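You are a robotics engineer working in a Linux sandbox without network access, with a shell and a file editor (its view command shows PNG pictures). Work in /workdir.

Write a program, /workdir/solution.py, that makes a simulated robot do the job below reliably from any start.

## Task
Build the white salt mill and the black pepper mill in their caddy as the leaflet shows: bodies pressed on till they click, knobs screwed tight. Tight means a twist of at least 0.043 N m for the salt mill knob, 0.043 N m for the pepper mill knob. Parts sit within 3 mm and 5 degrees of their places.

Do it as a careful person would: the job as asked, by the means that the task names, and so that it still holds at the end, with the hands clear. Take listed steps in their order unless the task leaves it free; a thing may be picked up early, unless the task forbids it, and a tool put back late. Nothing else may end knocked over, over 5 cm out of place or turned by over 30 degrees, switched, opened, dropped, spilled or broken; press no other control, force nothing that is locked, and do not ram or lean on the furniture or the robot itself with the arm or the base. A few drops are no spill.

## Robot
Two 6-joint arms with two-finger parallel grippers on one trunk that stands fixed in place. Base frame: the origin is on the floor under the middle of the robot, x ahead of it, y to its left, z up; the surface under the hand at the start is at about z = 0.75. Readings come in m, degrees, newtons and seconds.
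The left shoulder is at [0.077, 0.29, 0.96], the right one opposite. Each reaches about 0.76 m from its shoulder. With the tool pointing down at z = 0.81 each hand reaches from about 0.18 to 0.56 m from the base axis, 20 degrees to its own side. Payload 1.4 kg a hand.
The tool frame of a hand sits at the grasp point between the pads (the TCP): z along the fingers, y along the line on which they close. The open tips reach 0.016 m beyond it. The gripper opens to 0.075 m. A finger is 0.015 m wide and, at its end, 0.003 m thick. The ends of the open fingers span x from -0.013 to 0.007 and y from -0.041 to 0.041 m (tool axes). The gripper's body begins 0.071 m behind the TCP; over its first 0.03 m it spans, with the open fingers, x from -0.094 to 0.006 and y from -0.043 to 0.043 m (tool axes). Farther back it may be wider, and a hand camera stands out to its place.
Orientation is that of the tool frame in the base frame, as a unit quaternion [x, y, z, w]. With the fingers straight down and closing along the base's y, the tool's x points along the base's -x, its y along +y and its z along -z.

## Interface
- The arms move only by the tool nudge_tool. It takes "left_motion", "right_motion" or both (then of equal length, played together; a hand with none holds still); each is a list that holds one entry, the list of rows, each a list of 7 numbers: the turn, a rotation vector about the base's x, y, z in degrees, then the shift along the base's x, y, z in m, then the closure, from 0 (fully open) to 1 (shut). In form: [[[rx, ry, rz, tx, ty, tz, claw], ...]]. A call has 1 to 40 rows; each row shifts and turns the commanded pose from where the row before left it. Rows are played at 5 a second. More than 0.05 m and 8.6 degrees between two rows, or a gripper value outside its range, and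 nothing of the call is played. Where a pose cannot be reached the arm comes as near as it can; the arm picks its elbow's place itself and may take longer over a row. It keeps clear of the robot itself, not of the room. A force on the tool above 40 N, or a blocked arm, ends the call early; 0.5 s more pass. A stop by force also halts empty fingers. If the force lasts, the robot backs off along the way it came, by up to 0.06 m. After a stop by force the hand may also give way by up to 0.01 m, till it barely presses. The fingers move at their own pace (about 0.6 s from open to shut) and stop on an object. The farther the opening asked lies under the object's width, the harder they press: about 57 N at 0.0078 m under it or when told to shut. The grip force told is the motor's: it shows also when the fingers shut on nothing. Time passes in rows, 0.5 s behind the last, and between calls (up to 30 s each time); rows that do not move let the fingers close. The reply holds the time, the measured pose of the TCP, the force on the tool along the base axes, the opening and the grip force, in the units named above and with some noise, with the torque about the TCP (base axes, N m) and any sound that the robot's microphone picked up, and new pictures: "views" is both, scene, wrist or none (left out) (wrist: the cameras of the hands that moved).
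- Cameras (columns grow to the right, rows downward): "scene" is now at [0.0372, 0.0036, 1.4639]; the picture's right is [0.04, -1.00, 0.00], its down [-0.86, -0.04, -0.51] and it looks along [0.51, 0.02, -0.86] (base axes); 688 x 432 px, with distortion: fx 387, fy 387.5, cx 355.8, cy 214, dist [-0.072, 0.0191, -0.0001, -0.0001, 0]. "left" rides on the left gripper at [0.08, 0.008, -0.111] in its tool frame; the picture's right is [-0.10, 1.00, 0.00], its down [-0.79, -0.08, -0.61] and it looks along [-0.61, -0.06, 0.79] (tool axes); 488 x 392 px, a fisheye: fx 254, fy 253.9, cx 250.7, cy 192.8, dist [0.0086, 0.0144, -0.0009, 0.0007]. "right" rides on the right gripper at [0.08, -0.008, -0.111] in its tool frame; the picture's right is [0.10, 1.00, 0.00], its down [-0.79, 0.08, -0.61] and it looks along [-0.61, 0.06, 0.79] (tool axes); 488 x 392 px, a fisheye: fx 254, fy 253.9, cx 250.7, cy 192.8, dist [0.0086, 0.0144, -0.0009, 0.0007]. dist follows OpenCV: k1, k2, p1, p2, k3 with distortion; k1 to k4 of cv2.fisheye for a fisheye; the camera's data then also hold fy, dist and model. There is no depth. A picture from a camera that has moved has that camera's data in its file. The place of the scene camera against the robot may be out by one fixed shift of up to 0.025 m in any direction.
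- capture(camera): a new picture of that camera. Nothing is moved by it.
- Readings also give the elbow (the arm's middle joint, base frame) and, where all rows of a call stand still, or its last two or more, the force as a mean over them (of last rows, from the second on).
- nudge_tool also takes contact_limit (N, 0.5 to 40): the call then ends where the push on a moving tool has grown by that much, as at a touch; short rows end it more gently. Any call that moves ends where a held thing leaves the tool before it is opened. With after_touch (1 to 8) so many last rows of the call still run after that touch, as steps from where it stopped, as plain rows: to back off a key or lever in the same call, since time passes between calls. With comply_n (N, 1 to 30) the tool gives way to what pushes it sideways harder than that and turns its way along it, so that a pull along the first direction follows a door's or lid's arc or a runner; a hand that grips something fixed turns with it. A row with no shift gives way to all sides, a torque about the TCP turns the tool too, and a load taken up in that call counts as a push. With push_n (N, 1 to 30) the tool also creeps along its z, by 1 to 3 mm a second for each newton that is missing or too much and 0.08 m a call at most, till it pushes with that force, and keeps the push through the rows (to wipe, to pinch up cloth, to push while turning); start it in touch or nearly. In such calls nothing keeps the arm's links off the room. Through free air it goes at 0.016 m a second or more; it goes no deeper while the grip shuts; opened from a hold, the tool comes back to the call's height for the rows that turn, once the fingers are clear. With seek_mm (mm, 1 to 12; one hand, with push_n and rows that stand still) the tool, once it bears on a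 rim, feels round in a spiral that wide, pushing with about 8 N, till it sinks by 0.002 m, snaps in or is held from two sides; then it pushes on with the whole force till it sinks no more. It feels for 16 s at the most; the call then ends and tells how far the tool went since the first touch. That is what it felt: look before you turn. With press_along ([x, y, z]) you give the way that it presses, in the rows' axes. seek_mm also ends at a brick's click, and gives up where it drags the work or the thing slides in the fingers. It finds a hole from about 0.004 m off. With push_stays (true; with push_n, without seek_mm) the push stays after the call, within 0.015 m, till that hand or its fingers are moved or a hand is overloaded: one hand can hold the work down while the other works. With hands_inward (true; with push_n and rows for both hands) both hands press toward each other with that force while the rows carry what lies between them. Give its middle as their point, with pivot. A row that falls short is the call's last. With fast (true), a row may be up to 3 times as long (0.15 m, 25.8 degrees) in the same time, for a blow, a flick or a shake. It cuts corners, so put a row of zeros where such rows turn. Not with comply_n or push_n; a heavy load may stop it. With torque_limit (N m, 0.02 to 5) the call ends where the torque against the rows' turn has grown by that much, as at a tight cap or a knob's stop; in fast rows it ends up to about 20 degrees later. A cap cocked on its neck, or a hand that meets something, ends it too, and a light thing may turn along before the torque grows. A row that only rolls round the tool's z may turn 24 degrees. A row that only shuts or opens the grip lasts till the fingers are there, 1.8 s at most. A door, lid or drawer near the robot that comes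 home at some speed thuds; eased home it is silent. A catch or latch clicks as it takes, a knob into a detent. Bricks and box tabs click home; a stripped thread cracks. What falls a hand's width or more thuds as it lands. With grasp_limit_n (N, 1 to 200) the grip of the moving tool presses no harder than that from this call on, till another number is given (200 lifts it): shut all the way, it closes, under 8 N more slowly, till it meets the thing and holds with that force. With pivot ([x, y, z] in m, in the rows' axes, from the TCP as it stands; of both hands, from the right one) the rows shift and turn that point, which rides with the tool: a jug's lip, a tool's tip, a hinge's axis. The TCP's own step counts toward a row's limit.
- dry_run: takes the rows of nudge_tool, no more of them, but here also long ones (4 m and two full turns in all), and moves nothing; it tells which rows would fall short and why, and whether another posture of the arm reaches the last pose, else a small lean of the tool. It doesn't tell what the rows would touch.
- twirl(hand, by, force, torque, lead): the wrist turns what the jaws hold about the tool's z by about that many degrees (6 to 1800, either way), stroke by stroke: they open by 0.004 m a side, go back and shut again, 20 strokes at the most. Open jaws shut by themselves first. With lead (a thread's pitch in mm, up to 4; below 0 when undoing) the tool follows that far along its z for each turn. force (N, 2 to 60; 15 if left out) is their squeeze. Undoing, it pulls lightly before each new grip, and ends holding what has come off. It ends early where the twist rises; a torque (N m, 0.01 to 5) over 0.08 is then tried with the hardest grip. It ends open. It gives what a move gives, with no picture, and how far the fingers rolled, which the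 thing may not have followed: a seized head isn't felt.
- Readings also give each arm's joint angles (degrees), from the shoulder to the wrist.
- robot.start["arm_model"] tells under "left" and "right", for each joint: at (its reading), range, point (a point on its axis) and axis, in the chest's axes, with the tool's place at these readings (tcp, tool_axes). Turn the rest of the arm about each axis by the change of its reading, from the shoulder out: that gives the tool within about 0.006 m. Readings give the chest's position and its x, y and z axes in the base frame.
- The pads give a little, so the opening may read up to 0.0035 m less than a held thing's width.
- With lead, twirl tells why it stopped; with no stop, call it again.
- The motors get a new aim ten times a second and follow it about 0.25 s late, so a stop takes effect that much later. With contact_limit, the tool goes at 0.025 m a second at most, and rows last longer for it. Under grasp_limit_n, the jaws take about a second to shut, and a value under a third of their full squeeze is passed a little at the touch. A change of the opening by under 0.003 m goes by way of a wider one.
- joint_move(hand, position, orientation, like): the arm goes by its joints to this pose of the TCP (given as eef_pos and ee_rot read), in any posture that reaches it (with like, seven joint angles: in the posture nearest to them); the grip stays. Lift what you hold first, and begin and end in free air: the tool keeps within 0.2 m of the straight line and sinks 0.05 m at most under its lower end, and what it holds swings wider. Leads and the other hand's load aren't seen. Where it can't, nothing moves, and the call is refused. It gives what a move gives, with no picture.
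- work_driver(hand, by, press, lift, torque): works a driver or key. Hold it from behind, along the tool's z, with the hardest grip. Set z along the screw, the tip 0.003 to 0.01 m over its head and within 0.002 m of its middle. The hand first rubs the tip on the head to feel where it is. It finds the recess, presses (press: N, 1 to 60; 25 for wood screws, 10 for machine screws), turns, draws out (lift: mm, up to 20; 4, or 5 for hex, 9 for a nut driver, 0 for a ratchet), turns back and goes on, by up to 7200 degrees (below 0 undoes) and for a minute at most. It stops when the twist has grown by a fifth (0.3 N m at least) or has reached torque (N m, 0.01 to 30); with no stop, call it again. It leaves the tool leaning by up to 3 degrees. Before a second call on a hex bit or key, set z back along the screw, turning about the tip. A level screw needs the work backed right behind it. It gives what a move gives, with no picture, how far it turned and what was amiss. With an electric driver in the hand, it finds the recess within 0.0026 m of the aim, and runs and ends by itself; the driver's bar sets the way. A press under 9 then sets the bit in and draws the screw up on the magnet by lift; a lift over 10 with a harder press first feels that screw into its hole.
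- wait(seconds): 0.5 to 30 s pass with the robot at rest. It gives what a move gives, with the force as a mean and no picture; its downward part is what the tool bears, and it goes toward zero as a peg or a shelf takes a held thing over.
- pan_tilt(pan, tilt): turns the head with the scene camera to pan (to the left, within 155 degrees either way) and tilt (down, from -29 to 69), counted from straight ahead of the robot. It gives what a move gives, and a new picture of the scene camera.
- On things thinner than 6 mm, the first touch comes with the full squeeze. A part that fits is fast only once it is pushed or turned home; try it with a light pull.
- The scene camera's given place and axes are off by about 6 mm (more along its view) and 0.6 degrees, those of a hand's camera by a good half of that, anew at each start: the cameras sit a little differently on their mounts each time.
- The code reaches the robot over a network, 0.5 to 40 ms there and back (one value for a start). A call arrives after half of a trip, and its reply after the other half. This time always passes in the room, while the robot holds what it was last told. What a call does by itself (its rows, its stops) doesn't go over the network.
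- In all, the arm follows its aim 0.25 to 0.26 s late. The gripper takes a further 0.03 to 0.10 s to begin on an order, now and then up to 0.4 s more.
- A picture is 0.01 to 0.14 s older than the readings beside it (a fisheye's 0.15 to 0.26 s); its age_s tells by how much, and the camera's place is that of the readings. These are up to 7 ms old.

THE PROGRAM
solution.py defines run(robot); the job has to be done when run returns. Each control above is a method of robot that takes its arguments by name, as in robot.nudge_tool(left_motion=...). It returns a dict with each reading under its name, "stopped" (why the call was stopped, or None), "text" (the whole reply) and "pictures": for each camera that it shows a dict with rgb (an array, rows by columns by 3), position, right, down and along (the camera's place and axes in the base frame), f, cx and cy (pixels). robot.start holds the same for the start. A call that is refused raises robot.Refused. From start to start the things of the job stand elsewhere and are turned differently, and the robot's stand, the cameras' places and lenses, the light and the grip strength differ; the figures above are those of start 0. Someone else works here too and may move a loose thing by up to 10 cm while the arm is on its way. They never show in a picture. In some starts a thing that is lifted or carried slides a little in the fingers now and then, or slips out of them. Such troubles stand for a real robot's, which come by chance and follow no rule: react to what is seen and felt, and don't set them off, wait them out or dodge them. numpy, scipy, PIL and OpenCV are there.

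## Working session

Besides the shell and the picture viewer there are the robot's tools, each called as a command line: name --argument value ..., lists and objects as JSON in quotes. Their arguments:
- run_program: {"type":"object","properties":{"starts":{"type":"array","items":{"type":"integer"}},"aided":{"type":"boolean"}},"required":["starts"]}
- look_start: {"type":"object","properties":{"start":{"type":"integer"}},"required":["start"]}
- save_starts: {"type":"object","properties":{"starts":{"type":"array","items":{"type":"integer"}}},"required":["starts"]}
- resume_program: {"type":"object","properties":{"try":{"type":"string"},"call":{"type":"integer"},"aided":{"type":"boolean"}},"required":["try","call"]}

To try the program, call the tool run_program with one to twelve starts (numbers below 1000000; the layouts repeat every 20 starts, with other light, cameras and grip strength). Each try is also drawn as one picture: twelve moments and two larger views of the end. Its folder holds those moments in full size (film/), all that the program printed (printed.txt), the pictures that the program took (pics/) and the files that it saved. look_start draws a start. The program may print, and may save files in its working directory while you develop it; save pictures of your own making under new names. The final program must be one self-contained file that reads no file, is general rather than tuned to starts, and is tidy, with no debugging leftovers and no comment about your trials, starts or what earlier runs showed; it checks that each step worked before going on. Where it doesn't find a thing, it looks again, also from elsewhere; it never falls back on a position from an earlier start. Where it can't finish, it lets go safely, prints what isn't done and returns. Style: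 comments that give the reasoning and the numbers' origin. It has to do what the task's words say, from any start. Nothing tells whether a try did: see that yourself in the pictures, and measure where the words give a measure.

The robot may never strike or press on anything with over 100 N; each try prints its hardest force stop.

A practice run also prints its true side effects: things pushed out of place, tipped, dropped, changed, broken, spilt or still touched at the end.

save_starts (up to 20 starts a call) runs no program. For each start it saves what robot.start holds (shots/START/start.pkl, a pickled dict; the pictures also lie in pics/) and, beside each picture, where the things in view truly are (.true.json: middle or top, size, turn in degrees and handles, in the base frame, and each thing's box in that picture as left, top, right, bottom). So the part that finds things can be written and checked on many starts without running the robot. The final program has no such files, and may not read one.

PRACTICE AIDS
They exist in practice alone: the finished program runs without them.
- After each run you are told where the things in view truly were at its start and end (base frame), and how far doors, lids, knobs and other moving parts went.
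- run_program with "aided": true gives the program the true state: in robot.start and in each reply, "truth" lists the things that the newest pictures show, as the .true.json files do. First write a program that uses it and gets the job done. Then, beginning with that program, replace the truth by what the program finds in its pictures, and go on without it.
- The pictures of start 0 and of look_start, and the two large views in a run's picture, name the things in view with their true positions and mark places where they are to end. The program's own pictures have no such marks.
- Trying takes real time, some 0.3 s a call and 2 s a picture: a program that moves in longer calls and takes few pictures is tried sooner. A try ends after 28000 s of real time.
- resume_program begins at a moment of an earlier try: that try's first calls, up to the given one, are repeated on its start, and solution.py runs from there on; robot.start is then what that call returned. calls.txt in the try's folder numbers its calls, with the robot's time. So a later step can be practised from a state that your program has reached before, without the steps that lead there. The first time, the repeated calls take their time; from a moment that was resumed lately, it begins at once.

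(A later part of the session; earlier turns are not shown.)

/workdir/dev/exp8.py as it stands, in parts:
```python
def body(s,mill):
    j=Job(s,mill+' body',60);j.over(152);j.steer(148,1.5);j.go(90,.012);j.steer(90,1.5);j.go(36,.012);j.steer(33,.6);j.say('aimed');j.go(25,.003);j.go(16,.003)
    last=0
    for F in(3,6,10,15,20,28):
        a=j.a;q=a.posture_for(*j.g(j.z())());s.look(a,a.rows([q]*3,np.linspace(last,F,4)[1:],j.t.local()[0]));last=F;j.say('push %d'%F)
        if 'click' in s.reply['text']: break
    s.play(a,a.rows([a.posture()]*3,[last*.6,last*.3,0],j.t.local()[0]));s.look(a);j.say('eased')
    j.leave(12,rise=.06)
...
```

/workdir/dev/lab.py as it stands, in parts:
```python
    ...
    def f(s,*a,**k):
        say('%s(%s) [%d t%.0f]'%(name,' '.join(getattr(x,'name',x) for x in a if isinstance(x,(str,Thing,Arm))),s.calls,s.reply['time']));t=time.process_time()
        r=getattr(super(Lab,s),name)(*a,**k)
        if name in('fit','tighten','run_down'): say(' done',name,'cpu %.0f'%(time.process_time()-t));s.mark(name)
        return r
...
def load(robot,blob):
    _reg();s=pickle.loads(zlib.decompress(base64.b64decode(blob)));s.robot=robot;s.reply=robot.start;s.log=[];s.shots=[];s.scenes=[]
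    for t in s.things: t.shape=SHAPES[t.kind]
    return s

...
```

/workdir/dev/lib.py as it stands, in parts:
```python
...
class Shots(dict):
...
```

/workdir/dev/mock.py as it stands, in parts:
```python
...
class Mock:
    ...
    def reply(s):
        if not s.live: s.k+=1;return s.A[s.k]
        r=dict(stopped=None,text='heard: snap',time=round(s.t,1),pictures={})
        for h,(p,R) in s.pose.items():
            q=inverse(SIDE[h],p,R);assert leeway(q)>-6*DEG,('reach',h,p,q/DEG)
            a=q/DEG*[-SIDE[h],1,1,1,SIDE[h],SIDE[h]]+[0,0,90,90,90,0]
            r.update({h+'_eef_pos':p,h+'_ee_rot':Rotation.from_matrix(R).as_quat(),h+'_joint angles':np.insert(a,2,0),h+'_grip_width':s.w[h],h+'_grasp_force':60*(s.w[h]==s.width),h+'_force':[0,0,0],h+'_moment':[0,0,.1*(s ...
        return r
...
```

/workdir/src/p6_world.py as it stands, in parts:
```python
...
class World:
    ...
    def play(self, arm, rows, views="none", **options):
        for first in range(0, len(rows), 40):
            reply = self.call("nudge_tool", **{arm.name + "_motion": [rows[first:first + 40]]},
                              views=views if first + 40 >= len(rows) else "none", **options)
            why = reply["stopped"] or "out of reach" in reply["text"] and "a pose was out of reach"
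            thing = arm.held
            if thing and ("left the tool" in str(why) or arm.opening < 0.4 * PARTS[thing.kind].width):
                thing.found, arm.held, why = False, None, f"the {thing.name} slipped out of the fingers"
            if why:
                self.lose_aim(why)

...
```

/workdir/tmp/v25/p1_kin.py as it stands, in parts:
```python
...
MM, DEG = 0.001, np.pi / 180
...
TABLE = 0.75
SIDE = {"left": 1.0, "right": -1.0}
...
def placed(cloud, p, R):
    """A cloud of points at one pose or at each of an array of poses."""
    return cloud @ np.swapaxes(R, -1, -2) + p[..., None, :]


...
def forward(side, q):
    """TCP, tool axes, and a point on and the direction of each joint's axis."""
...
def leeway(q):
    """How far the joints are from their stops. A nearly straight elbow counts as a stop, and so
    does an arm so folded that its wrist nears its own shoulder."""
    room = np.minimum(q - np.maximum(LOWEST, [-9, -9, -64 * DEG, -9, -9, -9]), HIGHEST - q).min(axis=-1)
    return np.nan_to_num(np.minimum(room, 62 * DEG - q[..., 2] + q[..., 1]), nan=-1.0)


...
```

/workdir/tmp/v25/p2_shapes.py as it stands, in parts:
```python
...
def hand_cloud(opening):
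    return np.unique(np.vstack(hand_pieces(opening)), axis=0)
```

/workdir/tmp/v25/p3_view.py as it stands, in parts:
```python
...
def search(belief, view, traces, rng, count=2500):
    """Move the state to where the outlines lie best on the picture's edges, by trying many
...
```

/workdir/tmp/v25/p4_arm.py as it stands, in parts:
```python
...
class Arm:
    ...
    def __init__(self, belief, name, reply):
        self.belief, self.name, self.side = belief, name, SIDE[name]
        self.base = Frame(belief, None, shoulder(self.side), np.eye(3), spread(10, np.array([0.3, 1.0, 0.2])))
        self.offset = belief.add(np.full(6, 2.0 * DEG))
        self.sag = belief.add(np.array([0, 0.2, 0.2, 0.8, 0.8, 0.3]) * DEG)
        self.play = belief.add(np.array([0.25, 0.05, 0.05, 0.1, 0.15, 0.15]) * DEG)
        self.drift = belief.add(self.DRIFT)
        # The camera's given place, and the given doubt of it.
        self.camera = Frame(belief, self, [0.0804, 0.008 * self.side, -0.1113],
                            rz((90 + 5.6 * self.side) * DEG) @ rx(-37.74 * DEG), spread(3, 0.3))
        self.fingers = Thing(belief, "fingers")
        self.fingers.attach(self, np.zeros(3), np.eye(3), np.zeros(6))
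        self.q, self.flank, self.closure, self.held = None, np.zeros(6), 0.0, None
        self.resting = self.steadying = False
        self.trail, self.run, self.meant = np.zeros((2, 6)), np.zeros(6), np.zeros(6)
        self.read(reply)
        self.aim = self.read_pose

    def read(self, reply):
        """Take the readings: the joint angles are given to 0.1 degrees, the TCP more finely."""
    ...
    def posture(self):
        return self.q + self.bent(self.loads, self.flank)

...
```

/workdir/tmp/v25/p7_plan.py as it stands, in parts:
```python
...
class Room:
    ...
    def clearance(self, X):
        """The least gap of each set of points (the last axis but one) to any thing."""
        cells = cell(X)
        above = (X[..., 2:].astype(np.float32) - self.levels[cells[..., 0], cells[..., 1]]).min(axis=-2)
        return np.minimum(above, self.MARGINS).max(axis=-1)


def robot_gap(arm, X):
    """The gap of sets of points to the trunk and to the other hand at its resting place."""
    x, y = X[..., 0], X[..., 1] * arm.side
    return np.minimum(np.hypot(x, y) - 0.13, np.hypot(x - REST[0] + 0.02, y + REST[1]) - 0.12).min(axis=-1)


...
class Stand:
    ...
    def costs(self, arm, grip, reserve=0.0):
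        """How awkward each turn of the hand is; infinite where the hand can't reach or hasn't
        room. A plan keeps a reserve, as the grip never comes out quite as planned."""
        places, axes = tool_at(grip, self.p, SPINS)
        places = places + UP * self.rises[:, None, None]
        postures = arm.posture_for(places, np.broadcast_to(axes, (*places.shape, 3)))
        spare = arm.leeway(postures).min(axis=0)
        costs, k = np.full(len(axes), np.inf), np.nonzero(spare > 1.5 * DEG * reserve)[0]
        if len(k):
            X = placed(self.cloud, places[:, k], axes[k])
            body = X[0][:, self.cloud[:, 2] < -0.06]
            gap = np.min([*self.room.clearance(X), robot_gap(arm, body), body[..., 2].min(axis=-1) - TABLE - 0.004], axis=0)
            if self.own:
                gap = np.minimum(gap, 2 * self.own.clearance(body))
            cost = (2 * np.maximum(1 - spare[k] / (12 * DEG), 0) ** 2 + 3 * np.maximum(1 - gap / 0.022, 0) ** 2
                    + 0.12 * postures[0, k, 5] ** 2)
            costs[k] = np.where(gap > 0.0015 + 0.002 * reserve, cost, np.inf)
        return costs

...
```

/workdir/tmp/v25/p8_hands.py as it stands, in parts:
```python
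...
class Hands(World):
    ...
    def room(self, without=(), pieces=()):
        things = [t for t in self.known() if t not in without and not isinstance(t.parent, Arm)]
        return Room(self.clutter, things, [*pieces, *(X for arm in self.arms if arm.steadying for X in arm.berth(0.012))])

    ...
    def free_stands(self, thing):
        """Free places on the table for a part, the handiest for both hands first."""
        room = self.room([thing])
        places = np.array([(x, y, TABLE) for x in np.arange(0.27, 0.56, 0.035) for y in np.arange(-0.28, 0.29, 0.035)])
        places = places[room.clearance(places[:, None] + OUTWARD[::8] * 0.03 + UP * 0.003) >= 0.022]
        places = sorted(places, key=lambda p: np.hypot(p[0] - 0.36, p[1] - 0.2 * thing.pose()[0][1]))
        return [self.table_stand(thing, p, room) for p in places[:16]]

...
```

```bash
cd /workdir && cat > dev/dry.py <<'E'
exec(open('/workdir/dev/lib.py').read())
import re
np.set_printoptions(precision=0)
D=pickle.load(open('runs/026_start143/dry.pkl','rb'))+pickle.load(open('runs/026_start141/dry.pkl','rb'))
bad=[];good=[]
for n,path,t in D:
    side=SIDE[n];m=re.search(r'\(row (\d+): ([^;]*)',t)
    k=int(m[1])-1 if m else len(path)
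    if m and 'body' in m[2]: bad.append((side,path[k]))
    good+=[(side,q) for q in path[:k]]
def feats(side,q):
    P,A,pts,_=forward(side,q);X=placed(hand_cloud(.06),P,A)*[1,side,1];pts=pts*[1,side,1];return X,pts
if __name__=='__main__':
  for side,q in sorted(bad,key=lambda b:b[0]*b[1][0]):
    X,pts=feats(side,q);i=np.hypot(X[:,0],X[:,1]).argmin()
    print(q/DEG*[side,1,1,1,side,side],'near',X[i]*1000,'tool',hand_cloud(.06)[i]*1000,'elbow',pts[2]*1000,'wrist',pts[3]*1000,pts[4]*1000)
E
python3 dev/dry.py | sed 's/\. / /g; s/\.\]/]/g; s/  */ /g' | awk 'NR%2==1'
```

```text
[-71 58 -26 -10 23 -43] near [172 -82 860] tool [-70 53 -74] elbow [ 139 69 1100] wrist [ 216 -157 1021] [ 207 -130 952]
[-69 53 -6 -36 17 -56] near [172 -63 815] tool [-70 -53 -74] elbow [ 141 85 1120] wrist [ 215 -114 983] [ 210 -101 911]
[-68 42 0 -58 -0 -0] near [157 3 898] tool [ 96 22 -135] elbow [ 134 119 1157] wrist [ 217 -87 1038] [ 225 -106 966]
[-67 49 -21 -8 1 -3] near [153 -40 916] tool [ 8 -51 -54] elbow [ 145 99 1134] wrist [ 240 -127 1075] [ 230 -104 1005]
[-67 17 33 -83 -1 -1] near [ 152 17 1017] tool [ -14 -30 -205] elbow [ 99 209 1212] wrist [ 180 23 1063] [ 197 -15 1001]
[-66 35 14 -43 18 108] near [ 105 -101 885] tool [ 96 22 -135] elbow [ 130 145 1177] wrist [ 215 -43 1033] [212 -37 959]
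[-65 26 17 -49 -10 -58] near [144 -37 917] tool [-70 -53 -74] elbow [ 117 177 1198] wrist [ 209 -23 1075] [ 212 -30 1002]
[-65 29 15 -43 54 90] near [154 -35 861] tool [ 96 -22 -135] elbow [ 122 167 1192] wrist [ 216 -31 1066] [216 -30 992]
[-65 38 4 -50 -18 -66] near [161 -80 895] tool [-70 53 -74] elbow [ 138 134 1167] wrist [ 233 -66 1046] [237 -75 973]
[-64 16 42 -96 49 44] near [153 5 975] tool [ -14 10 -205] elbow [ 101 217 1214] wrist [ 181 54 1039] [202 13 981]
[-63 33 15 -44 9 116] near [160 -23 867] tool [ 8 -53 -74] elbow [ 133 154 1182] wrist [ 226 -32 1041] [224 -27 967]
[-62 57 -5 -20 6 -10] near [171 21 835] tool [ 8 53 -74] elbow [ 173 87 1104] wrist [266 -88 948] [248 -54 885]
[-61 35 14 -54 38 82] near [153 -51 844] tool [ 96 22 -135] elbow [ 143 149 1175] wrist [ 242 -31 1029] [245 -37 955]
[-60 30 30 -79 42 63] near [155 4 816] tool [ 96 -22 -135] elbow [ 136 168 1189] wrist [ 223 17 1007] [235 -4 937]
[-60 27 32 -40 52 113] near [152 22 817] tool [ 96 22 -135] elbow [ 130 181 1196] wrist [ 220 26 1019] [209 46 948]
[ -60 18 63 -135 2 1] near [167 35 854] tool [ 8 -43 -101] elbow [ 112 212 1211] wrist [161 129 978] [191 77 935]
[ -59 30 50 -128 -21 -18] near [166 -8 811] tool [ 8 53 -74] elbow [ 137 170 1189] wrist [189 82 959] [217 35 909]
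[-59 50 -4 -46 -55 -89] near [175 -83 870] tool [-56 -51 -54] elbow [ 175 110 1130] wrist [286 -74 998] [286 -74 924]
[ -58 28 58 -138 -14 -10] near [169 5 812] tool [ 8 53 -74] elbow [ 136 178 1193] wrist [178 111 953] [209 61 909]
[-58 33 18 -47 30 96] near [156 -52 860] tool [ 96 -22 -135] elbow [ 147 162 1182] wrist [ 255 -8 1030] [253 -5 956]
[-57 22 49 -87 55 70] near [155 68 788] tool [ 96 -22 -135] elbow [ 124 199 1205] wrist [198 83 993] [210 65 923]
[-57 18 45 -87 -0 -1] near [171 32 847] tool [ 8 53 -74] elbow [ 115 215 1211] wrist [ 204 77 1020] [221 52 953]
[-56 29 27 -90 -53 -51] near [172 -67 910] tool [-56 51 -54] elbow [ 144 177 1190] wrist [ 249 24 1019] [271 -9 957]
[-55 -0 44 -72 -28 -42] near [144 14 977] tool [-70 -53 -74] elbow [ 71 285 1224] wrist [ 195 105 1098] [ 214 76 1032]
[-55 9 54 -81 8 24] near [ 84 140 884] tool [ 96 -22 -135] elbow [ 94 251 1221] wrist [ 188 116 1030] [201 98 959]
[ -54 35 20 -39 -32 -117] near [159 31 894] tool [-94 31 -71] elbow [ 159 162 1178] wrist [ 271 6 1014] [259 22 942]
[ -54 17 55 -104 -1 -1] near [177 49 830] tool [ 8 -53 -74] elbow [ 116 222 1213] wrist [195 114 999] [218 82 936]
[-52 11 44 -68 44 72] near [152 68 860] tool [ 96 -22 -135] elbow [ 103 244 1219] wrist [ 219 93 1054] [229 80 982]
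[-52 26 36 -81 5 14] near [150 98 862] tool [ 96 -22 -135] elbow [ 144 192 1197] wrist [ 246 61 1007] [260 42 937]
[ -52 18 53 -115 -41 -34] near [167 -5 917] tool [-70 53 -74] elbow [ 123 220 1211] wrist [207 112 999] [239 72 946]
[-51 22 43 -62 5 -65] near [174 66 864] tool [ -94 -43 -101] elbow [ 135 207 1204] wrist [ 234 83 1008] [232 85 934]
[-51 45 17 -31 0 -0] near [168 84 828] tool [ 8 51 -54] elbow [ 189 140 1148] wrist [295 7 962] [272 36 899]
[ -50 14 56 -109 20 23] near [150 99 831] tool [ 96 22 -135] elbow [ 114 235 1216] wrist [ 204 127 1007] [233 91 949]
[-48 23 53 -66 29 -68] near [164 108 924] tool [ -74 -30 -205] elbow [ 143 209 1203] wrist [221 124 979] [212 134 906]
[-47 9 53 -97 17 22] near [152 110 861] tool [ 96 -22 -135] elbow [ 102 255 1221] wrist [ 216 132 1033] [245 101 972]
[ -47 10 61 -76 16 -109] near [181 103 964] tool [ -74 30 -205] elbow [ 105 253 1220] wrist [ 200 152 1009] [205 147 936]
[-46 9 58 -95 41 52] near [168 82 826] tool [ 96 -22 -135] elbow [ 103 255 1221] wrist [ 206 147 1017] [229 122 951]
[ -44 8 63 -76 15 -109] near [182 116 966] tool [ -74 30 -205] elbow [ 100 261 1222] wrist [ 199 165 1010] [203 161 937]
[-43 2 60 -58 27 -82] near [151 150 982] tool [ -74 30 -205] elbow [ 82 280 1224] wrist [ 205 165 1035] [201 169 961]
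[-42 7 52 -59 40 91] near [156 94 855] tool [ 96 -22 -135] elbow [ 100 264 1222] wrist [ 231 144 1042] [230 145 968]
[-41 20 46 -65 -14 83] near [132 44 905] tool [ 96 -22 -102] elbow [ 144 228 1208] wrist [ 260 128 1008] [258 129 934]
[-38 33 26 -37 -23 44] near [159 58 949] tool [ 96 22 -102] elbow [ 190 198 1180] wrist [327 90 998] [305 107 930]
[-37 19 59 -67 24 -65] near [180 143 932] tool [ -74 -30 -205] elbow [ 144 236 1210] wrist [231 169 983] [220 178 910]
[ -37 13 54 -67 -3 -108] near [194 136 847] tool [-94 -6 -71] elbow [ 125 251 1217] wrist [ 244 161 1013] [243 162 939]
[-36 8 53 -58 2 -35] near [196 132 868] tool [-70 53 -74] elbow [ 105 267 1221] wrist [ 243 165 1036] [239 168 962]
[-35 2 60 -62 7 -87] near [163 174 891] tool [ -94 -43 -101] elbow [ 84 283 1224] wrist [ 222 186 1036] [221 186 962]
[-35 15 54 -59 9 -41] near [206 132 860] tool [ -94 -43 -101] elbow [ 132 250 1215] wrist [ 250 168 1008] [240 175 935]
[-33 1 58 -41 42 102] near [139 150 858] tool [ 96 22 -135] elbow [ 82 286 1224] wrist [ 230 191 1042] [210 204 972]
[-26 9 45 -32 11 -24] near [214 179 896] tool [-70 -53 -74] elbow [ 113 274 1221] wrist [ 287 187 1060] [263 199 991]
```

```bash
cd /workdir && cat > dev/dry2.py <<'E'
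exec(open('/workdir/dev/dry.py').read().split("if __name__")[0])
def F(side,q):
    X,pts=feats(side,q)
    return [np.hypot(X[:,0],X[:,1]).min(),np.hypot(X[:,0],np.maximum(np.abs(X[:,1])-.1,0)).min(),pts[4][0],np.hypot(*pts[4][:2]),-q[0]*side/DEG/1000,np.linalg.norm(pts[4]-[.06,.3,.96]),(q[2]-q[1])/DEG/1000,leeway(q)/DEG/1000]
B=np.array([F(*b) for b in bad])*1000;G=np.array([F(*g) for g in good[::3]])*1000
print('hyp  slab  wx  whyp swing dsh fold leeway')
B=B[B[:,7]>-3];G=G[G[:,7]>-3]
for b in B[np.argsort(-B[:,1])][:45]: print(b)
print(len(B),len(G))
for k,ths in((0,(130,150,160,170,180,190)),(1,(130,150,160,170,180,190))):
    for th in ths: print(k,th,'bad left',(B[:,k]>th).sum(),'good left',(G[:,k]>th).sum())
E
python3 dev/dry2.py | sed 's/\. / /g; s/\.\]/]/g; s/  */ /g'
```

```text
hyp slab wx whyp swing dsh fold leeway
[279 217 263 330 26 229 36 26]
[270 216 260 317 31 235 24 38]
[253 204 245 303 33 223 36 26]
[244 198 240 297 35 220 39 23]
[236 195 239 292 36 223 45 17]
[237 186 243 292 37 230 41 10]
[230 185 220 283 37 208 40 22]
[241 183 218 285 36 200 50 12]
[224 180 215 276 39 203 48 14]
[238 178 221 289 35 197 58 4]
[213 178 224 266 44 227 38 24]
[199 175 239 246 53 300 -7 28]
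[185 175 236 241 64 394 -31 43]
[186 174 232 247 51 276 21 41]
[189 173 231 245 52 280 21 41]
[192 172 248 266 47 278 22 28]
[173 171 225 231 65 390 -30 43]
[173 171 236 237 57 326 2 37]
[185 171 223 269 43 221 62 0]
[172 170 248 254 62 408 -62 18]
[216 169 203 259 44 201 55 7]
[185 168 271 272 56 375 -2 35]
[179 167 223 231 66 394 -33 39]
[169 167 209 217 58 286 30 27]
[169 167 223 227 58 307 28 34]
[167 167 239 250 52 290 35 27]
[167 166 217 220 59 312 20 35]
[208 166 205 252 47 212 51 9]
[219 166 240 294 36 224 57 5]
[192 166 209 257 45 215 59 3]
[191 166 207 244 71 455 -84 8]
[168 165 227 227 60 330 8 54]
[213 165 239 267 67 457 -45 59]
[180 164 258 258 56 351 -21 32]
[197 164 212 251 48 232 30 32]
[174 164 236 236 59 347 7 50]
[164 163 278 280 51 347 -14 8]
[163 163 283 284 52 362 -29 0]
[188 162 272 274 51 344 -28 29]
[183 161 210 233 69 431 -59 34]
[230 161 193 267 41 185 59 3]
[194 160 286 296 59 439 -54 29]
[190 160 209 252 47 227 55 7]
[213 159 201 263 43 193 58 4]
[191 159 262 298 38 257 43 19]
98 4621
0 130 bad left 98 good left 4606
0 150 bad left 90 good left 4532
0 160 bad left 75 good left 4464
0 170 bad left 54 good left 4355
0 180 bad left 41 good left 4198
0 190 bad left 26 good left 4030
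1 130 bad left 92 good left 4538
1 150 bad left 70 good left 4379
1 160 bad left 42 good left 4253
1 170 bad left 19 good left 4083
1 180 bad left 9 good left 3889
1 190 bad left 5 good left 3670
```

```bash
cd /workdir && cat >> dev/dry2.py <<'E'
print()
np.set_printoptions(precision=0)
T=lambda L:np.array([forward(*b)[0]*[1,b[0],1] for b in L])*1000
B=np.c_[np.array([F(*b) for b in bad])*1000,T(bad),[b[1]/DEG for b in bad]];G=np.c_[np.array([F(*g) for g in good[::3]])*1000,T(good[::3])]
B=B[(B[:,7]>-3)&(B[:,8]>225)];G=G[(G[:,7]>-3)&(G[:,8]>225)]
for b in B[np.argsort(-B[:,1])][:22]: print(b)
print(len(B),len(G))
for th in (130,150,160,170,175,180,190): print(th,'bad left',(B[:,1]>th).sum(),'good left',(G[:,1]>th).sum())
E
python3 dev/dry2.py | sed 's/\. / /g; s/\.\]/]/g; s/  */ /g' | tail -31
```

```text
[ 237 186 243 292 37 230 41 10 272 182 771 -37 13 54 -67 -3 -108]
[230 185 220 283 37 208 40 22 248 287 780 -37 19 59 -67 24 -65]
[241 183 218 285 36 200 50 12 267 251 769 -36 13 63 -76 14 -89]
[224 180 215 276 39 203 48 14 242 266 791 -39 12 59 -64 19 -61]
[238 178 221 289 35 197 58 4 255 241 802 -35 2 60 -62 7 -87]
[213 178 224 266 44 227 38 24 233 228 792 -44 14 52 -58 11 -52]
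[185 175 236 241 64 394 -31 43 269 -4 789 64 39 8 -45 -4 61]
[186 174 232 247 51 276 21 41 258 139 773 -51 22 43 -62 5 -65]
[192 172 248 266 47 278 22 28 262 109 768 -47 21 43 -64 -8 -90]
[173 171 225 231 65 390 -30 43 226 4 781 -65 40 9 -45 2 -26]
[173 171 236 237 57 326 2 37 271 58 787 -57 27 29 -56 1 -81]
[ 216 169 203 259 44 201 55 7 281 201 788 -44 8 63 -76 15 -109]
[179 167 223 231 66 394 -33 39 266 4 799 66 40 7 -41 -10 58]
[ 169 167 209 217 58 286 30 27 236 -43 775 58 28 58 -138 14 10]
[ 208 166 205 252 47 212 51 9 287 185 789 -47 10 61 -76 16 -109]
[ 219 166 240 294 36 224 57 5 320 166 778 36 12 68 -117 -21 -25]
[ 192 166 209 257 45 215 59 3 232 79 773 45 11 70 -117 17 21]
[191 166 207 244 71 455 -84 8 266 -21 833 71 58 -26 -10 -23 43]
[197 164 212 251 48 232 30 32 270 241 785 -48 23 53 -66 29 -68]
[183 161 210 233 69 431 -59 34 270 -22 770 -69 53 -6 -36 17 -56]
[ 230 161 193 267 41 185 59 3 281 126 770 41 23 82 -157 -6 -5]
[213 159 201 263 43 193 58 4 268 262 833 43 2 60 -58 -27 82]
55 4383
130 bad left 55 good left 4348
150 bad left 41 good left 4242
160 bad left 21 good left 4140
170 bad left 11 good left 3997
175 bad left 7 good left 3926
180 bad left 4 good left 3832
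190 bad left 0 good left 3625
```

```bash
cd /workdir && python3 - <<'E'
s=open('src/p7_plan.py').read()
s=s.replace('''        spare = arm.leeway(postures).min(axis=0)
''','''        spare = np.min([arm.leeway(postures), *(np.abs(postures - q).max(axis=-1) - 8 * DEG for q in arm.barred)], axis=(0, 1))
''')
s=s.replace('''            gap = np.min([*self.room.clearance(X), robot_gap(arm, body), body[..., 2].min(axis=-1) - TABLE - 0.004], axis=0)
''','''            # The robot may refuse a hand's body nearer than 0.19 m to its chest, and does at 0.16.
            chest = np.hypot(body[..., 0], np.maximum(np.abs(body[..., 1]) - 0.1, 0)).min(axis=-1) - 0.16
            gap = np.min([*self.room.clearance(X), robot_gap(arm, body), 0.6 * chest,
                          body[..., 2].min(axis=-1) - TABLE - 0.004], axis=0)
''')
open('src/p7_plan.py','w').write(s)
s=open('src/p4_arm.py').read()
s=s.replace('''        self.resting = self.steadying = False
''','''        self.resting = self.steadying = False
        self.barred = []  # postures beyond which the robot wouldn't go
''')
open('src/p4_arm.py','w').write(s)
s=open('src/p6_world.py').read()
s=s.replace('''            why = reply["stopped"] or "out of reach" in reply["text"] and "a pose was out of reach"
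            thing = arm.held
''','''            why, thing = reply["stopped"], arm.held
            if "out of reach" in reply["text"]:
                why = "a pose was out of reach"
                arm.barred.append(arm.posture())
''')
open('src/p6_world.py','w').write(s)
s=open('src/p8_hands.py').read()
s=s.replace("np.arange(0.27, 0.56, 0.035) for y","np.arange(0.3, 0.56, 0.035) for y")
open('src/p8_hands.py','w').write(s)
E
python3 dev/ent.py 025 body 330; python3 dev/ent.py 024 body 330
```

```text
140 s173 n(-2,2,21.1|-2,3,21.5 t1) n(-1,-0,13.3|-0,-0,13.5 t0) 
140 p195 n(-3,-2,20.0|-3,-2,20.5 t0) n(-1,-1,12.6|-1,-1,11.5 t1) 
141 s151 n(-1,3,20.3|-1,2,20.5 t1) n(0,0,13.8|-0,-0,13.5 t0) 
141 p172 n(-2,-2,27.7|-4,-2,29.5 t1) f(-1,-2,27.8|-2,-3,29.5 t0) f(1,-2,28.1|-2,-3,29.5 t1) f(2,-3,28.3|-1,-3,29.5 t1) n(6,1,40.1|5,1,41.5 t3) n(-2,-1,27.7|-4,-2,29.5 t0) f(-1,-4,28.3|-2,-4,29.5 t1) f(0,-2,27.7|-1,-2,27.5 t1) f(7,1,27.1|4,-1,28.7 t4) n(11,5,39.8|8,4,40.9 t7) n(-3,-3,28.1|-4,-3,29.5 t1) f(-0,-0,29.1|-2,-0,29.5 t2) f(2,-2,25.9|-1,-1,26.5 t1) X
141 p244 n(-1,-0,29.1|-1,-1,29.5 t1) f(-5,-3,30.0|-5,-2,29.5 t0) f(1,-1,29.6|-0,-2,29.5 t0) f(-1,-2,29.7|-3,-3,29.5 t1) n(2,1,38.9|1,-0,38.5 t1) n(-1,-1,29.3|-2,-2,29.5 t1) f(-2,-3,29.5|-3,-4,29.5 t0) f(-3,-1,29.6|-4,-3,29.5 t0) f(-3,-5,29.4|-4,-8,29.5 t1) n(2,-2,39.7|-0,-4,39.5 t2) n(0,1,28.7|-1,-1,29.5 t1) f(2,3,28.0|-2,-2,29.5 t1) X
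141 p323 n(-1,0,29.7|-3,-1,29.5 t1) f(-1,0,29.7|-2,0,29.5 t0) f(-1,1,29.6|-1,1,29.5 t0) f(1,0,29.5|-1,1,29.5 t0) n(2,-3,38.2|0,-2,37.5 t1) n(0,0,29.4|-1,1,29.5 t0) f(-1,1,29.5|-2,3,29.5 t0) f(-1,1,29.4|-2,3,29.5 t0) f(2,2,29.6|1,4,29.5 t0) n(3,0,37.5|1,3,37.5 t1) n(-0,-1,29.5|-1,1,29.5 t0) f(-1,0,29.4|-2,2,29.5 t0) f(2,-1,29.5|1,0,29.5 t0) 
142 s160 n(-2,1,23.8|-2,1,23.5 t1) n(0,-0,13.3|-0,0,13.5 t0) 
142 p181 n(-2,-0,21.8|-2,-1,22.5 t1) n(-1,-0,13.3|1,-0,13.5 t0) 
143 s216 n(-4,-1,19.8|-3,-1,20.5 t1) n(-2,0,12.8|-1,0,12.5 t1) 
143 p234 n(-2,1,28.9|-3,0,29.5 t0) f(-3,-0,29.4|-3,0,29.5 t0) f(-1,-1,29.5|-2,-1,29.5 t0) f(-2,-0,23.2|-3,-1,22.5 t0) f(1,-0,13.3|-0,-1,13.5 t1) 
144 s167 n(0,1,29.1|1,1,29.5 t1) f(-3,0,23.4|-2,0,23.5 t1) f(0,-0,12.3|0,-0,12.5 t0) 
144 p187 n(-1,-0,29.1|-2,-3,29.5 t1) f(1,-2,29.0|0,-4,29.5 t1) f(0,-2,29.0|-1,-4,29.5 t1) f(-1,-3,29.0|-2,-4,29.5 t1) n(1,0,38.0|1,-2,39.5 t1) n(-0,-0,28.8|-1,-2,29.5 t0) f(-0,-2,29.1|-2,-3,29.5 t1) f(0,-2,29.2|-1,-3,29.5 t1) f(1,-2,29.1|-1,-4,29.5 t1) n(3,1,38.4|2,-2,38.5 t1) n(0,1,28.7|-1,-1,29.5 t0) f(-0,-0,29.0|-1,-2,29.5 t1) f(2,1,29.0|1,-2,29.5 t1) 
145 s172 n(-2,-1,21.6|-1,-0,21.5 t2) n(-1,-1,14.1|1,-0,13.5 t0) 
145 p190 n(-3,-1,21.4|-3,-1,21.5 t1) n(0,-1,13.5|-0,-0,13.5 t0) 
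146 s164 n(-3,1,22.2|-2,2,22.5 t1) n(0,-0,13.3|-1,1,13.5 t0) 
146 p184 n(-3,1,21.4|-3,1,21.5 t1) n(0,-1,13.2|0,-1,13.5 t0) 
147 s178 n(-3,2,19.6|-2,1,19.5 t2) n(-1,1,12.3|0,-0,11.5 t0) 
147 p198 n(-3,-2,19.8|-2,-1,20.5 t2) n(-1,-0,12.3|-0,-0,12.5 t0) 
149 s167 n(-2,2,22.0|-2,2,22.5 t1) n(-0,0,12.9|-0,0,13.5 t0) 
149 p186 n(-2,-1,23.3|-2,-1,23.5 t1) n(-0,-0,13.4|1,0,13.5 t0) 
155 s179 n(-1,1,29.2|-2,1,29.5 t1) f(-2,3,24.1|-1,3,23.5 t1) f(-0,0,12.8|-0,0,11.5 t0) 
155 p196 n(-0,0,28.7|-1,-0,29.5 t0) f(-2,-4,20.4|-1,-3,20.5 t1) f(0,-0,12.2|0,-1,11.5 t1) 
156 s161 n(0,0,28.7|1,0,29.5 t1) f(-3,1,20.8|-3,0,19.5 t1) f(0,-0,13.3|0,0,13.5 t0) 
156 p184 n(-2,2,21.9|-3,2,22.5 t1) n(0,0,13.3|0,0,13.5 t0) 
128 s226 n(-3,-1,21.7|-2,-1,21.5 t1) n(-1,-0,13.3|-0,-0,12.5 t0) 
128 p247 n(-2,0,21.9|-2,0,22.5 t1) n(-0,-1,13.2|-0,-1,13.5 t1) 
129 s161 n(-2,2,21.8|-2,2,22.5 t1) n(1,-1,15.1|1,-0,15.5 t0) 
129 p182 n(-3,-1,21.4|-3,-2,21.5 t1) n(-1,-0,13.4|0,0,13.5 t1) 
130 s166 n(-3,-2,20.8|-3,-1,20.5 t2) n(-1,-2,12.9|-0,-0,11.5 t0) 
130 p182 n(-3,-1,20.4|-2,-1,20.5 t2) n(-1,-1,12.3|-0,-0,11.5 t0) 
131 s158 n(-3,-2,20.8|-3,-2,20.5 t1) n(-0,-1,13.7|1,1,13.5 t0) 
131 p174 n(-0,-0,29.5|-1,-0,30.5 t3) f(-0,-1,29.5|-1,-1,30.5 t2) f(2,-1,29.9|-0,-2,30.5 t2) f(0,-2,29.9|-2,-3,30.5 t3) n(1,-1,36.1|-1,-3,36.5 t2) n(-0,1,29.7|-2,-1,30.5 t3) f(-0,0,30.0|-3,-2,30.5 t2) f(-0,-1,29.9|-3,-2,30.5 t2) f(-1,-3,29.8|-4,-6,30.5 t2) n(1,-1,37.7|-1,-3,38.5 t1) n(0,-0,29.4|-3,-2,30.5 t2) f(1,-0,30.0|-2,-2,30.5 t2) X
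131 p250 n(-1,-1,26.7|-7,-8,30.5 t2) f(-3,-3,26.9|-8,-9,30.5 t2) f(-3,-4,27.5|-8,-10,30.5 t2) f(-2,-5,27.4|-6,-11,30.5 t2) n(-1,-4,35.3|-5,-9,37.5 t1) n(-2,-1,27.4|-7,-7,30.5 t2) f(-2,-3,27.8|-6,-7,30.5 t2) f(-1,-3,28.1|-6,-9,30.5 t3) f(-1,-3,28.4|-8,-10,30.5 t4) n(0,-2,36.6|-7,-8,39.5 t3) n(-0,-0,27.9|-6,-7,30.5 t3) f(-1,-1,28.1|-7,-7,30.5 t4) X
131 p320 n(-2,1,21.1|-2,1,21.5 t2) n(0,0,12.5|-0,0,12.5 t0) 
132 s169 n(-4,2,19.1|-3,2,19.5 t0) n(-1,1,12.6|-1,1,12.5 t1) 
132 p190 n(-2,-1,29.3|-2,-1,29.5 t1) f(-3,-2,29.7|-4,-1,29.5 t0) f(-3,-2,29.5|-2,-3,29.5 t0) f(-4,-2,29.5|-2,-2,29.5 t0) n(-3,-2,36.3|-2,-2,36.5 t0) n(-3,-2,28.8|-2,-2,29.5 t1) f(-3,-1,29.4|-1,-1,29.5 t0) f(-2,-2,29.5|-1,-2,29.5 t0) f(-4,-1,29.6|-2,-1,29.5 t0) n(-4,-1,34.8|-2,-2,34.5 t0) n(-4,-3,19.3|-2,-1,19.5 t0) n(-2,-1,12.3|-0,-0,12.5 t0) 
133 s162 n(-4,1,19.7|-3,1,19.5 t1) n(-1,0,13.0|-0,0,12.5 t1) 
133 p185 n(-3,-2,19.8|-3,-2,19.5 t1) n(0,1,12.8|0,0,11.5 t0) 
134 s158 n(-2,1,21.3|-2,2,21.5 t1) n(-0,-0,13.8|0,-0,13.5 t0) 
134 p180 n(-1,-1,27.6|-2,-0,27.5 t1) f(-3,2,20.4|-3,1,20.5 t1) f(5,-0,17.6|4,0,18.5 t2) 
135 s230 n(-1,0,29.4|-3,1,29.5 t2) f(-2,1,29.2|-2,2,29.5 t1) f(-2,1,29.3|-2,2,29.5 t1) f(-3,2,29.3|-3,2,29.5 t1) n(-3,2,39.2|-3,1,40.5 t0) n(-2,2,21.7|-3,1,22.5 t2) n(-0,0,14.7|-1,-1,15.5 t0) 
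135 p261 n(-2,-2,21.7|-2,-2,21.5 t1) n(-0,-0,13.2|1,1,13.5 t0) 
136 s159 n(-3,2,29.4|-3,3,29.5 t1) f(-3,2,29.5|-2,2,29.5 t0) f(-1,3,29.5|-1,3,29.5 t0) f(-1,3,29.6|-0,3,29.5 t0) n(1,2,35.5|1,2,35.5 t0) n(-0,-2,28.4|1,-2,28.5 t1) f(-3,2,21.0|-3,1,20.5 t1) f(-1,-0,13.5|-0,-1,13.5 t0) 
136 p191 n(-2,1,21.2|-3,1,21.5 t1) n(1,-1,16.1|1,-1,16.5 t0) 
137 s170 n(-0,-0,29.3|0,0,29.5 t1) f(-1,-1,29.3|-1,-1,29.5 t0) f(-3,1,24.2|-1,1,23.5 t1) f(-0,0,13.5|1,0,13.5 t0) 
137 p195 n(-2,-3,20.7|-1,-3,21.5 t1) n(1,1,12.9|-0,0,13.5 t0) 
138 s257 n(-3,-2,22.0|-3,-2,22.5 t1) n(-1,-0,13.4|0,-0,13.5 t0) 
138 p277 n(-4,-1,21.2|-2,-0,21.5 t1) n(1,-0,13.5|1,-0,13.5 t0) 
139 s175 n(-3,1,22.0|-2,2,22.5 t1) n(-1,-0,13.6|-0,0,13.5 t1) 
139 p191 n(4,3,28.9|2,2,29.5 t1) f(-2,-2,19.9|-2,-2,19.5 t1) f(0,-0,13.6|0,-1,13.5 t0) 
```

```bash
cd /workdir && cat > dev/body1.py <<'E'
exec(open('/workdir/dev/ent.py').read().split("if __name__")[0])
for run,mill,a,b in [('025_start147','salt',176,181),('025_start147','pepper',196,200),('024_start132','salt',167,171),('025_start141','pepper',320,360),('025_start144','pepper',185,225)]:
    S=Shots(run);print(run)
    for c in range(a,b):
        if c not in S or S[c]['held']!=mill+' body': continue
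        sh=S[c];T=sh['truth'];f=T[mill+' foot'];o=np.array(f['centre'])
        R=sh['things'][mill+' body'][1]
        print(c,' '.join('%s%s %s t%d y%d'%(k[:2],'' if T[mill+' '+k]['call']==c else '?',((T[mill+' '+k]['centre']-(o if k!='foot' else 0))*1000).round().astype(int),T[mill+' '+k]['tilt'],T[mill+' '+k]['yaw']) for k in('foot','ring','shaft','body')),'axis',(R[:2,2]/DEG).round(1))
E
python3 dev/body1.py | sed 's/  */ /g; s/\[ /[/g'
```

```text
025_start147Traceback (most recent call last):
  File "/workdir/dev/body1.py", line 8, in <module>
    print(c,' '.join('%s%s %s t%d y%d'%(k[:2],'' if T[mill+' '+k]['call']==c else '?',((T[mill+' '+k]['centre']-(o if k!='foot' else 0))*1000).round().astype(int),T[mill+' '+k]['tilt'],T[mill+' '+k]['yaw']) for k in('foot','ring','shaft','body')),'axis',(R[:2,2]/DEG).round(1))
            ~~~~~~~~^^^^^^^^^^^^^^^^^^^^^^^^^^^^^^^^^^^^^^^^^^^^^^^^^^^^^^^^^^^^^^^^^^^^^^^^^^^^^^^^^^^^^^^^^^^^^^^^^^^^^^^^^^^^^^^^^^^^^^^^^^^^^^^^^^^^^^^^^^^^^^^^^^^^^^^^^^^^^^^^^^^^^^^^^^^^^^^^^^^^^^^^^^^^^^^^^^^^^^^^^^^^^^^^^^^^^^^^^^^^^^^^^^
  File "/workdir/dev/body1.py", line 8, in <genexpr>
    print(c,' '.join('%s%s %s t%d y%d'%(k[:2],'' if T[mill+' '+k]['call']==c else '?',((T[mill+' '+k]['centre']-(o if k!='foot' else 0))*1000).round().astype(int),T[mill+' '+k]['tilt'],T[mill+' '+k]['yaw']) for k in('foot','ring','shaft','body')),'axis',(R[:2,2]/DEG).round(1))
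                                                                                        ~~~~~~~~~~~~~~~~~~~~~~~^^~~~~~~~~~~~~~~~~~~~~~~
TypeError: unsupported operand type(s) for -: 'list' and 'int'
```

```bash
cd /workdir && sed -i "s/(o if k!='foot' else 0)/(o if k!='foot' else o*0)/" dev/body1.py && python3 dev/body1.py | sed 's/  */ /g; s/\[ /[/g'
```

```text
025_start147
177 fo [472 1 770] t0 y-152 ri [0 1 13] t0 y173 sh [0 0 62] t0 y-96 bo [-2 1 116] t1 y130 axis [0.7 -0.2]
178 fo [472 1 770] t0 y-152 ri [0 1 13] t0 y173 sh [0 0 62] t0 y-96 bo [1 1 69] t1 y131 axis [0.1 -0.4]
180 fo [472 2 770] t0 y-151 ri [-1 0 13] t0 y173 sh [0 0 62] t0 y-96 bo [-1 0 54] t2 y131 axis [1.5 -1. ]
025_start147
197 fo [395 39 770] t0 y8 ri [0 -1 13] t0 y-176 sh [0 -1 62] t0 y-44 bo [1 0 121] t0 y31 axis [-0.1 0. ]
198 fo [395 39 770] t0 y8 ri [0 -1 13] t0 y-176 sh [0 -1 62] t0 y-44 bo [-1 -1 71] t1 y31 axis [0.5 0.5]
024_start132
168 fo [492 68 770] t0 y-55 ri [0 1 13] t0 y-7 sh [0 1 62] t0 y-65 bo [0 3 120] t0 y-132 axis [0.4 -0.2]
169 fo [492 68 770] t0 y-55 ri [0 1 13] t0 y-7 sh [0 1 62] t0 y-65 bo [-1 1 70] t0 y-132 axis [0.5 -0.2]
025_start141
322 fo [298 -100 770] t0 y-161 ri [0 0 13] t0 y-161 sh [0 0 62] t0 y-111 bo [-1 -2 117] t0 y-35 axis [0.1 -0. ]
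323 fo [298 -100 770] t0 y-161 ri [0 0 13] t0 y-161 sh [0 0 62] t0 y-111 bo [-2 -2 71] t0 y-34 axis [0.2 -0.2]
328 fo [298 -101 770] t0 y-161 ri [0 1 13] t1 y-161 sh [0 0 62] t0 y-111 bo [-2 -1 64] t1 y-32 axis [0.8 -0.5]
329 fo [298 -101 770] t0 y-161 ri [1 1 13] t0 y-162 sh [0 0 62] t0 y-112 bo [-2 0 64] t0 y-34 axis [0.2 -0.1]
330 fo [298 -101 770] t0 y-161 ri [1 1 13] t0 y-162 sh [1 0 62] t0 y-112 bo [-1 1 64] t0 y-34 axis [0.1 0. ]
331 fo [298 -101 770] t0 y-161 ri [1 0 13] t0 y-161 sh [1 0 62] t0 y-112 bo [-1 1 64] t0 y-34 axis [0.4 -0.2]
332 fo [298 -101 770] t0 y-161 ri [1 0 13] t0 y-161 sh [1 0 62] t0 y-112 bo [0 -1 72] t1 y-34 axis [-0.1 0.8]
334 fo [298 -101 770] t0 y-161 ri [1 0 13] t0 y-161 sh [1 0 62] t0 y-112 bo [-1 1 64] t0 y-34 axis [0.5 -0.3]
335 fo [298 -101 770] t0 y-161 ri [1 1 13] t0 y-162 sh [1 0 62] t0 y-111 bo [-2 3 64] t0 y-34 axis [0.2 -0.2]
336 fo [298 -102 770] t0 y-161 ri [1 1 13] t0 y-163 sh [1 1 62] t0 y-111 bo [-2 3 64] t0 y-34 axis [0.5 -0.3]
337 fo [298 -102 770] t0 y-161 ri [1 0 13] t0 y-163 sh [0 0 62] t0 y-112 bo [1 4 64] t0 y-34 axis [-0. -0.3]
338 fo [298 -102 770] t0 y-161 ri [0 -1 13] t0 y-163 sh [0 0 62] t0 y-112 bo [1 3 72] t1 y-34 axis [-0.4 0.5]
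343 fo [298 -102 770] t0 y-161 ri [1 -1 13] t1 y-163 sh [1 0 62] t0 y-112 bo [-1 1 64] t0 y-34 axis [0.5 0. ]
344 fo [298 -102 770] t0 y-161 ri [0 1 13] t0 y-162 sh [0 0 62] t0 y-111 bo [-2 2 64] t0 y-34 axis [0.5 -0.1]
345 fo [298 -101 770] t0 y-161 ri [1 -1 13] t1 y-162 sh [0 -1 62] t0 y-111 bo [1 0 64] t0 y-34 axis [0.2 -0.1]
346 fo [298 -100 770] t0 y-164 ri [-1 1 13] t2 y-168 sh [0 0 62] t0 y-115 bo [-1 1 56] t1 y-33 axis [0.6 -0.7]
347 fo [298 -100 770] t0 y-164 ri [0 0 13] t0 y-168 sh [0 0 62] t0 y-115 bo [-1 0 48] t0 y-33 axis [0.2 0.1]
025_start144
186 fo [313 -14 770] t0 y13 ri [-1 1 13] t0 y-124 sh [-1 0 62] t0 y-115 bo [-1 -3 118] t1 y180 axis [0.3 0.5]
187 fo [313 -14 770] t0 y13 ri [-1 1 13] t0 y-124 sh [-1 0 62] t0 y-115 bo [-3 -1 71] t1 y-179 axis [0.3 0.2]
190 fo [313 -13 770] t0 y13 ri [-1 0 13] t1 y-124 sh [-1 0 62] t0 y-115 bo [-2 -2 64] t1 y-179 axis [0.5 0.7]
191 fo [313 -13 770] t0 y13 ri [0 0 13] t0 y-125 sh [-1 0 62] t0 y-115 bo [0 -4 64] t1 y180 axis [-0.1 0.3]
192 fo [313 -13 770] t0 y13 ri [0 1 13] t1 y-125 sh [-1 0 62] t0 y-115 bo [-1 -4 64] t1 y-180 axis [0. 0.2]
193 fo [313 -13 770] t0 y13 ri [1 1 13] t1 y-127 sh [0 0 62] t0 y-115 bo [-2 -4 64] t1 y180 axis [-0.1 0.4]
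194 fo [313 -13 770] t0 y14 ri [1 1 13] t0 y-127 sh [0 0 62] t0 y-115 bo [0 -2 74] t1 y180 axis [-1. -0.6]
198 fo [313 -13 770] t0 y13 ri [1 1 13] t0 y-127 sh [0 0 62] t0 y-115 bo [-1 -2 64] t0 y179 axis [-0. -0.2]
199 fo [314 -13 770] t0 y14 ri [0 0 13] t0 y-127 sh [-1 0 62] t0 y-115 bo [-2 -3 64] t1 y-180 axis [0.1 0.5]
200 fo [314 -13 770] t0 y14 ri [0 1 13] t1 y-127 sh [-1 0 62] t0 y-115 bo [-1 -3 64] t1 y-180 axis [0.1 0.6]
201 fo [314 -13 770] t0 y14 ri [0 1 13] t0 y-127 sh [-1 0 62] t0 y-114 bo [-1 -4 64] t1 y-180 axis [-0.2 0.5]
202 fo [314 -13 770] t0 y14 ri [0 1 13] t0 y-127 sh [-1 0 62] t0 y-114 bo [1 -2 73] t1 y-180 axis [-1.2 -0.6]
207 fo [314 -13 770] t0 y14 ri [0 1 13] t0 y-127 sh [-1 0 62] t0 y-114 bo [-1 -1 64] t0 y179 axis [-0. -0.3]
208 fo [314 -13 770] t0 y14 ri [0 0 13] t0 y-127 sh [0 0 62] t0 y-114 bo [-1 -2 64] t1 y-180 axis [0.3 0.2]
209 fo [314 -13 770] t0 y14 ri [0 1 13] t0 y-127 sh [-1 0 62] t0 y-114 bo [1 -2 64] t1 y-180 axis [0.2 0.3]
210 fo [313 -14 770] t0 y13 ri [-1 -1 13] t1 y-135 sh [0 -1 62] t0 y-115 bo [-2 -1 60] t1 y-180 axis [0.4 0.5]
211 fo [313 -14 770] t0 y13 ri [-1 -1 13] t0 y-136 sh [0 0 62] t0 y-115 bo [-1 0 48] t0 y-179 axis [-0.2 -0.2]
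```

```bash
cd /workdir && ls dev; grep -l "load(robot" dev/*.py; cat build.sh; ls runs/025_start144/*.pkl runs/025_start147/*.pkl | xargs -n1 basename | tr '\n' ' '; grep -n "MARK\|^fit(" runs/025_start144/log.txt | sed -n 16,24p; grep -n "MARK\|^fit(" runs/025_start147/log.txt | sed -n 16,24p
```

```text
aims.py
b143.py
ba.py
ba2.py
ba_models.py
base0.py
body1.py
det.py
det0.py
dry.py
dry2.py
ent.py
exp1.py
exp10.py
exp11.py
exp12.py
exp13.py
exp14.py
exp15.py
exp16.py
exp2.py
exp3.py
exp4.py
exp5.py
exp6.py
exp7.py
exp8.py
exp9.py
expbase.py
feat.py
gripz.py
heads.py
jobs.py
lab.py
lib.py
mock.py
relerr.py
replay.py
replay3.py
seg.sh
selfgap.py
slide2.py
slide3.py
slides.py
track.py
tries.py
twin.py
vis0.py
vw.py
dev/exp10.py
dev/exp11.py
dev/exp8.py
dev/exp9.py
dev/expbase.py
dev/lab.py
#!/bin/bash
# usage: build.sh extra files...
cat src/p[0-9]*.py "$@" > solution.py
log.pkl scenes.pkl shots.pkl state_104.pkl state_125.pkl state_141.pkl state_158.pkl state_176.pkl state_214.pkl state_241.pkl state_261.pkl state_275.pkl state_28.pkl state_289.pkl state_373.pkl state_41.pkl state_442.pkl state_485.pkl state_526.pkl state_57.pkl state_87.pkl log.pkl scenes.pkl shots.pkl state_101.pkl state_120.pkl state_136.pkl state_163.pkl state_183.pkl state_204.pkl state_238.pkl state_259.pkl state_276.pkl state_292.pkl state_31.pkl state_426.pkl state_48.pkl state_515.pkl state_557.pkl state_635.pkl state_64.pkl state_81.pkl 273:MARK fit 158 447.9
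274:fit(salt body) [158 t448]
303:MARK fit 176 494.3
304:fit(pepper body) [176 t494]
360:MARK fit 214 605.6
361:fit(salt head) [214 t606]
395:MARK fit 241 664.3
396:fit(pepper head) [241 t664]
426:MARK fit 261 709.6
258:fit(pepper spring) [147 t394]
285:MARK fit 163 439.4
286:fit(salt body) [163 t439]
313:MARK fit 183 486.1
314:fit(pepper body) [183 t486]
341:MARK fit 204 531.0
342:fit(salt head) [204 t531]
381:MARK fit 238 602.3
382:fit(pepper head) [238 t602]
```

```bash
cd /workdir && cat dev/exp11.py | cut -c1-200 | head -30; cat dev/expbase.py | cut -c1-200|head -20; ls *.sh dev/*.sh tmp/*.sh 2>/dev/null; grep -n "MARK\|^fit(" runs/025_start141/log.txt | sed -n 16,22p; head -3 runs/025_start144/calls.txt | cut -c1-200; sed -n '176,179p' runs/025_start144/calls.txt | cut -c1-200
```

```text
def yaws(s,mill,tag,a):
    print(tag,s.calls,' '.join('%s %d%s z%.0f t%d'%(k,s.truth[mill+' '+k]['yaw'],'' if s.truth[mill+' '+k]['call']==s.calls else '?',s.truth[mill+' '+k]['centre'][2]*1000,s.truth[mill+' '+k]['tilt']) 
def run(robot):
    s=load(robot,BLOB);j=s.job;a=j.a;t=j.t;s.watch=[];mill='pepper';grip=grip_on('knob',5*DEG);z=.131
    s.feeding=False
    def pose(h,z):
        axis=s.T[mill+' head'].pose()[0]*[1,1,0]+UP*(j.base(0)[2]+z);R=rz(h)@j.R0;R=turn_onto(R@grip[1][:,2],UP)@R
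        return axis-R@grip[0],R
    def arc(h0,h1,z): return [a.posture_for(*pose(h,z)) for h in np.linspace(h0,h1,int(abs(h1-h0)/(7*DEG))+2)[1:]]
    try:
        lo,hi=-90*DEG,100*DEG;h=50*DEG
        for k in range(10):
            F=2 if k<7 else 6
            for u,v in zip(np.linspace(h,lo,4),np.linspace(h,lo,4)[1:]) if k>3 else [(h,lo)]:
                s.play(a,a.rows(arc(u,v,z),F,grip[0])+a.still(3),views='wrist');s.note(s.reply);yaws(s,mill,'turned lag6 %.2f'%((inverse(a.side,*a.aim)-a.q)[5]/DEG),a)
            z=(a.pose()[0]+a.pose()[1]@grip[0])[2]-j.base(0)[2]
            s.play(a,a.rows([a.posture()]))
            if a.held: s.leave(a,.009)
            else: a.open_to(a.opening+.009);s.play(a,a.still(1))
            z=s.truth[mill+' knob']['centre'][2]-.0085-j.base(0)[2];t.attach(None,pose(0,z)[0]+pose(0,z)[1]@grip[0],np.eye(3),spread(1,0))
            s.look(a,a.rows(arc(lo,hi,z)));h=hi
            s.steer(a,lambda:pose(hi,z),grip[0],spread(1,3),2)
            a.open_to(0);s.play(a,a.still(4),grasp_limit_n=25);s.mark('stroke')
        s.mark('turned')
    finally: s.save()

import pickle, time, base64, zlib
np.set_printoptions(precision=1,suppress=True,linewidth=200)
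def _reg():
    import types,sys
    m=types.ModuleType(__name__);m.__dict__.update(globals());sys.modules[__name__]=m
class Lab(Hands):
    def __init__(s,robot):
        _reg();super().__init__(robot);s.log=[robot.start];s.calls=0;s.truth={};s.marks=[];s.shots=[]
        s.L,s.R=s.arms['left'],s.arms['right']
    def __getstate__(s): return {k:v for k,v in s.__dict__.items() if k not in('robot','log','view','reply','shots','clutter')}
    def call(s,tool,**a):
        r=super().call(tool,**a);s.calls+=1;s.log.append(dict(r,tool=tool,args=a));s.note(r)
        extra=[l for l in r['text'].split('\n') if l and not l.startswith(('left_','right_','time','chest','head pan','left joints','right joints','pictures'))]
        if r['stopped'] or extra: print('   >>',s.calls,r['stopped'],extra)
        return r
    def note(s,r):
        for t in r.get('truth',[]):
            n=t['name']
            if n=='mill spring' and hasattr(s,'T'):
build.sh
dev/seg.sh
252:MARK fit 137 385.6
253:fit(salt body) [137 t386]
281:MARK fit 159 435.5
282:fit(pepper body) [159 t436]
389:fit(pepper body) [228 t647]
501:fit(pepper body) [306 t875]
566:MARK fit 350 996.6
1 1.9 s nudge_tool
2 3.8 s nudge_tool
3 4.9 s pan_tilt
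176 494.3 s nudge_tool
177 499.1 s nudge_tool
178 503.3 s nudge_tool
179 506.3 s nudge_tool
```

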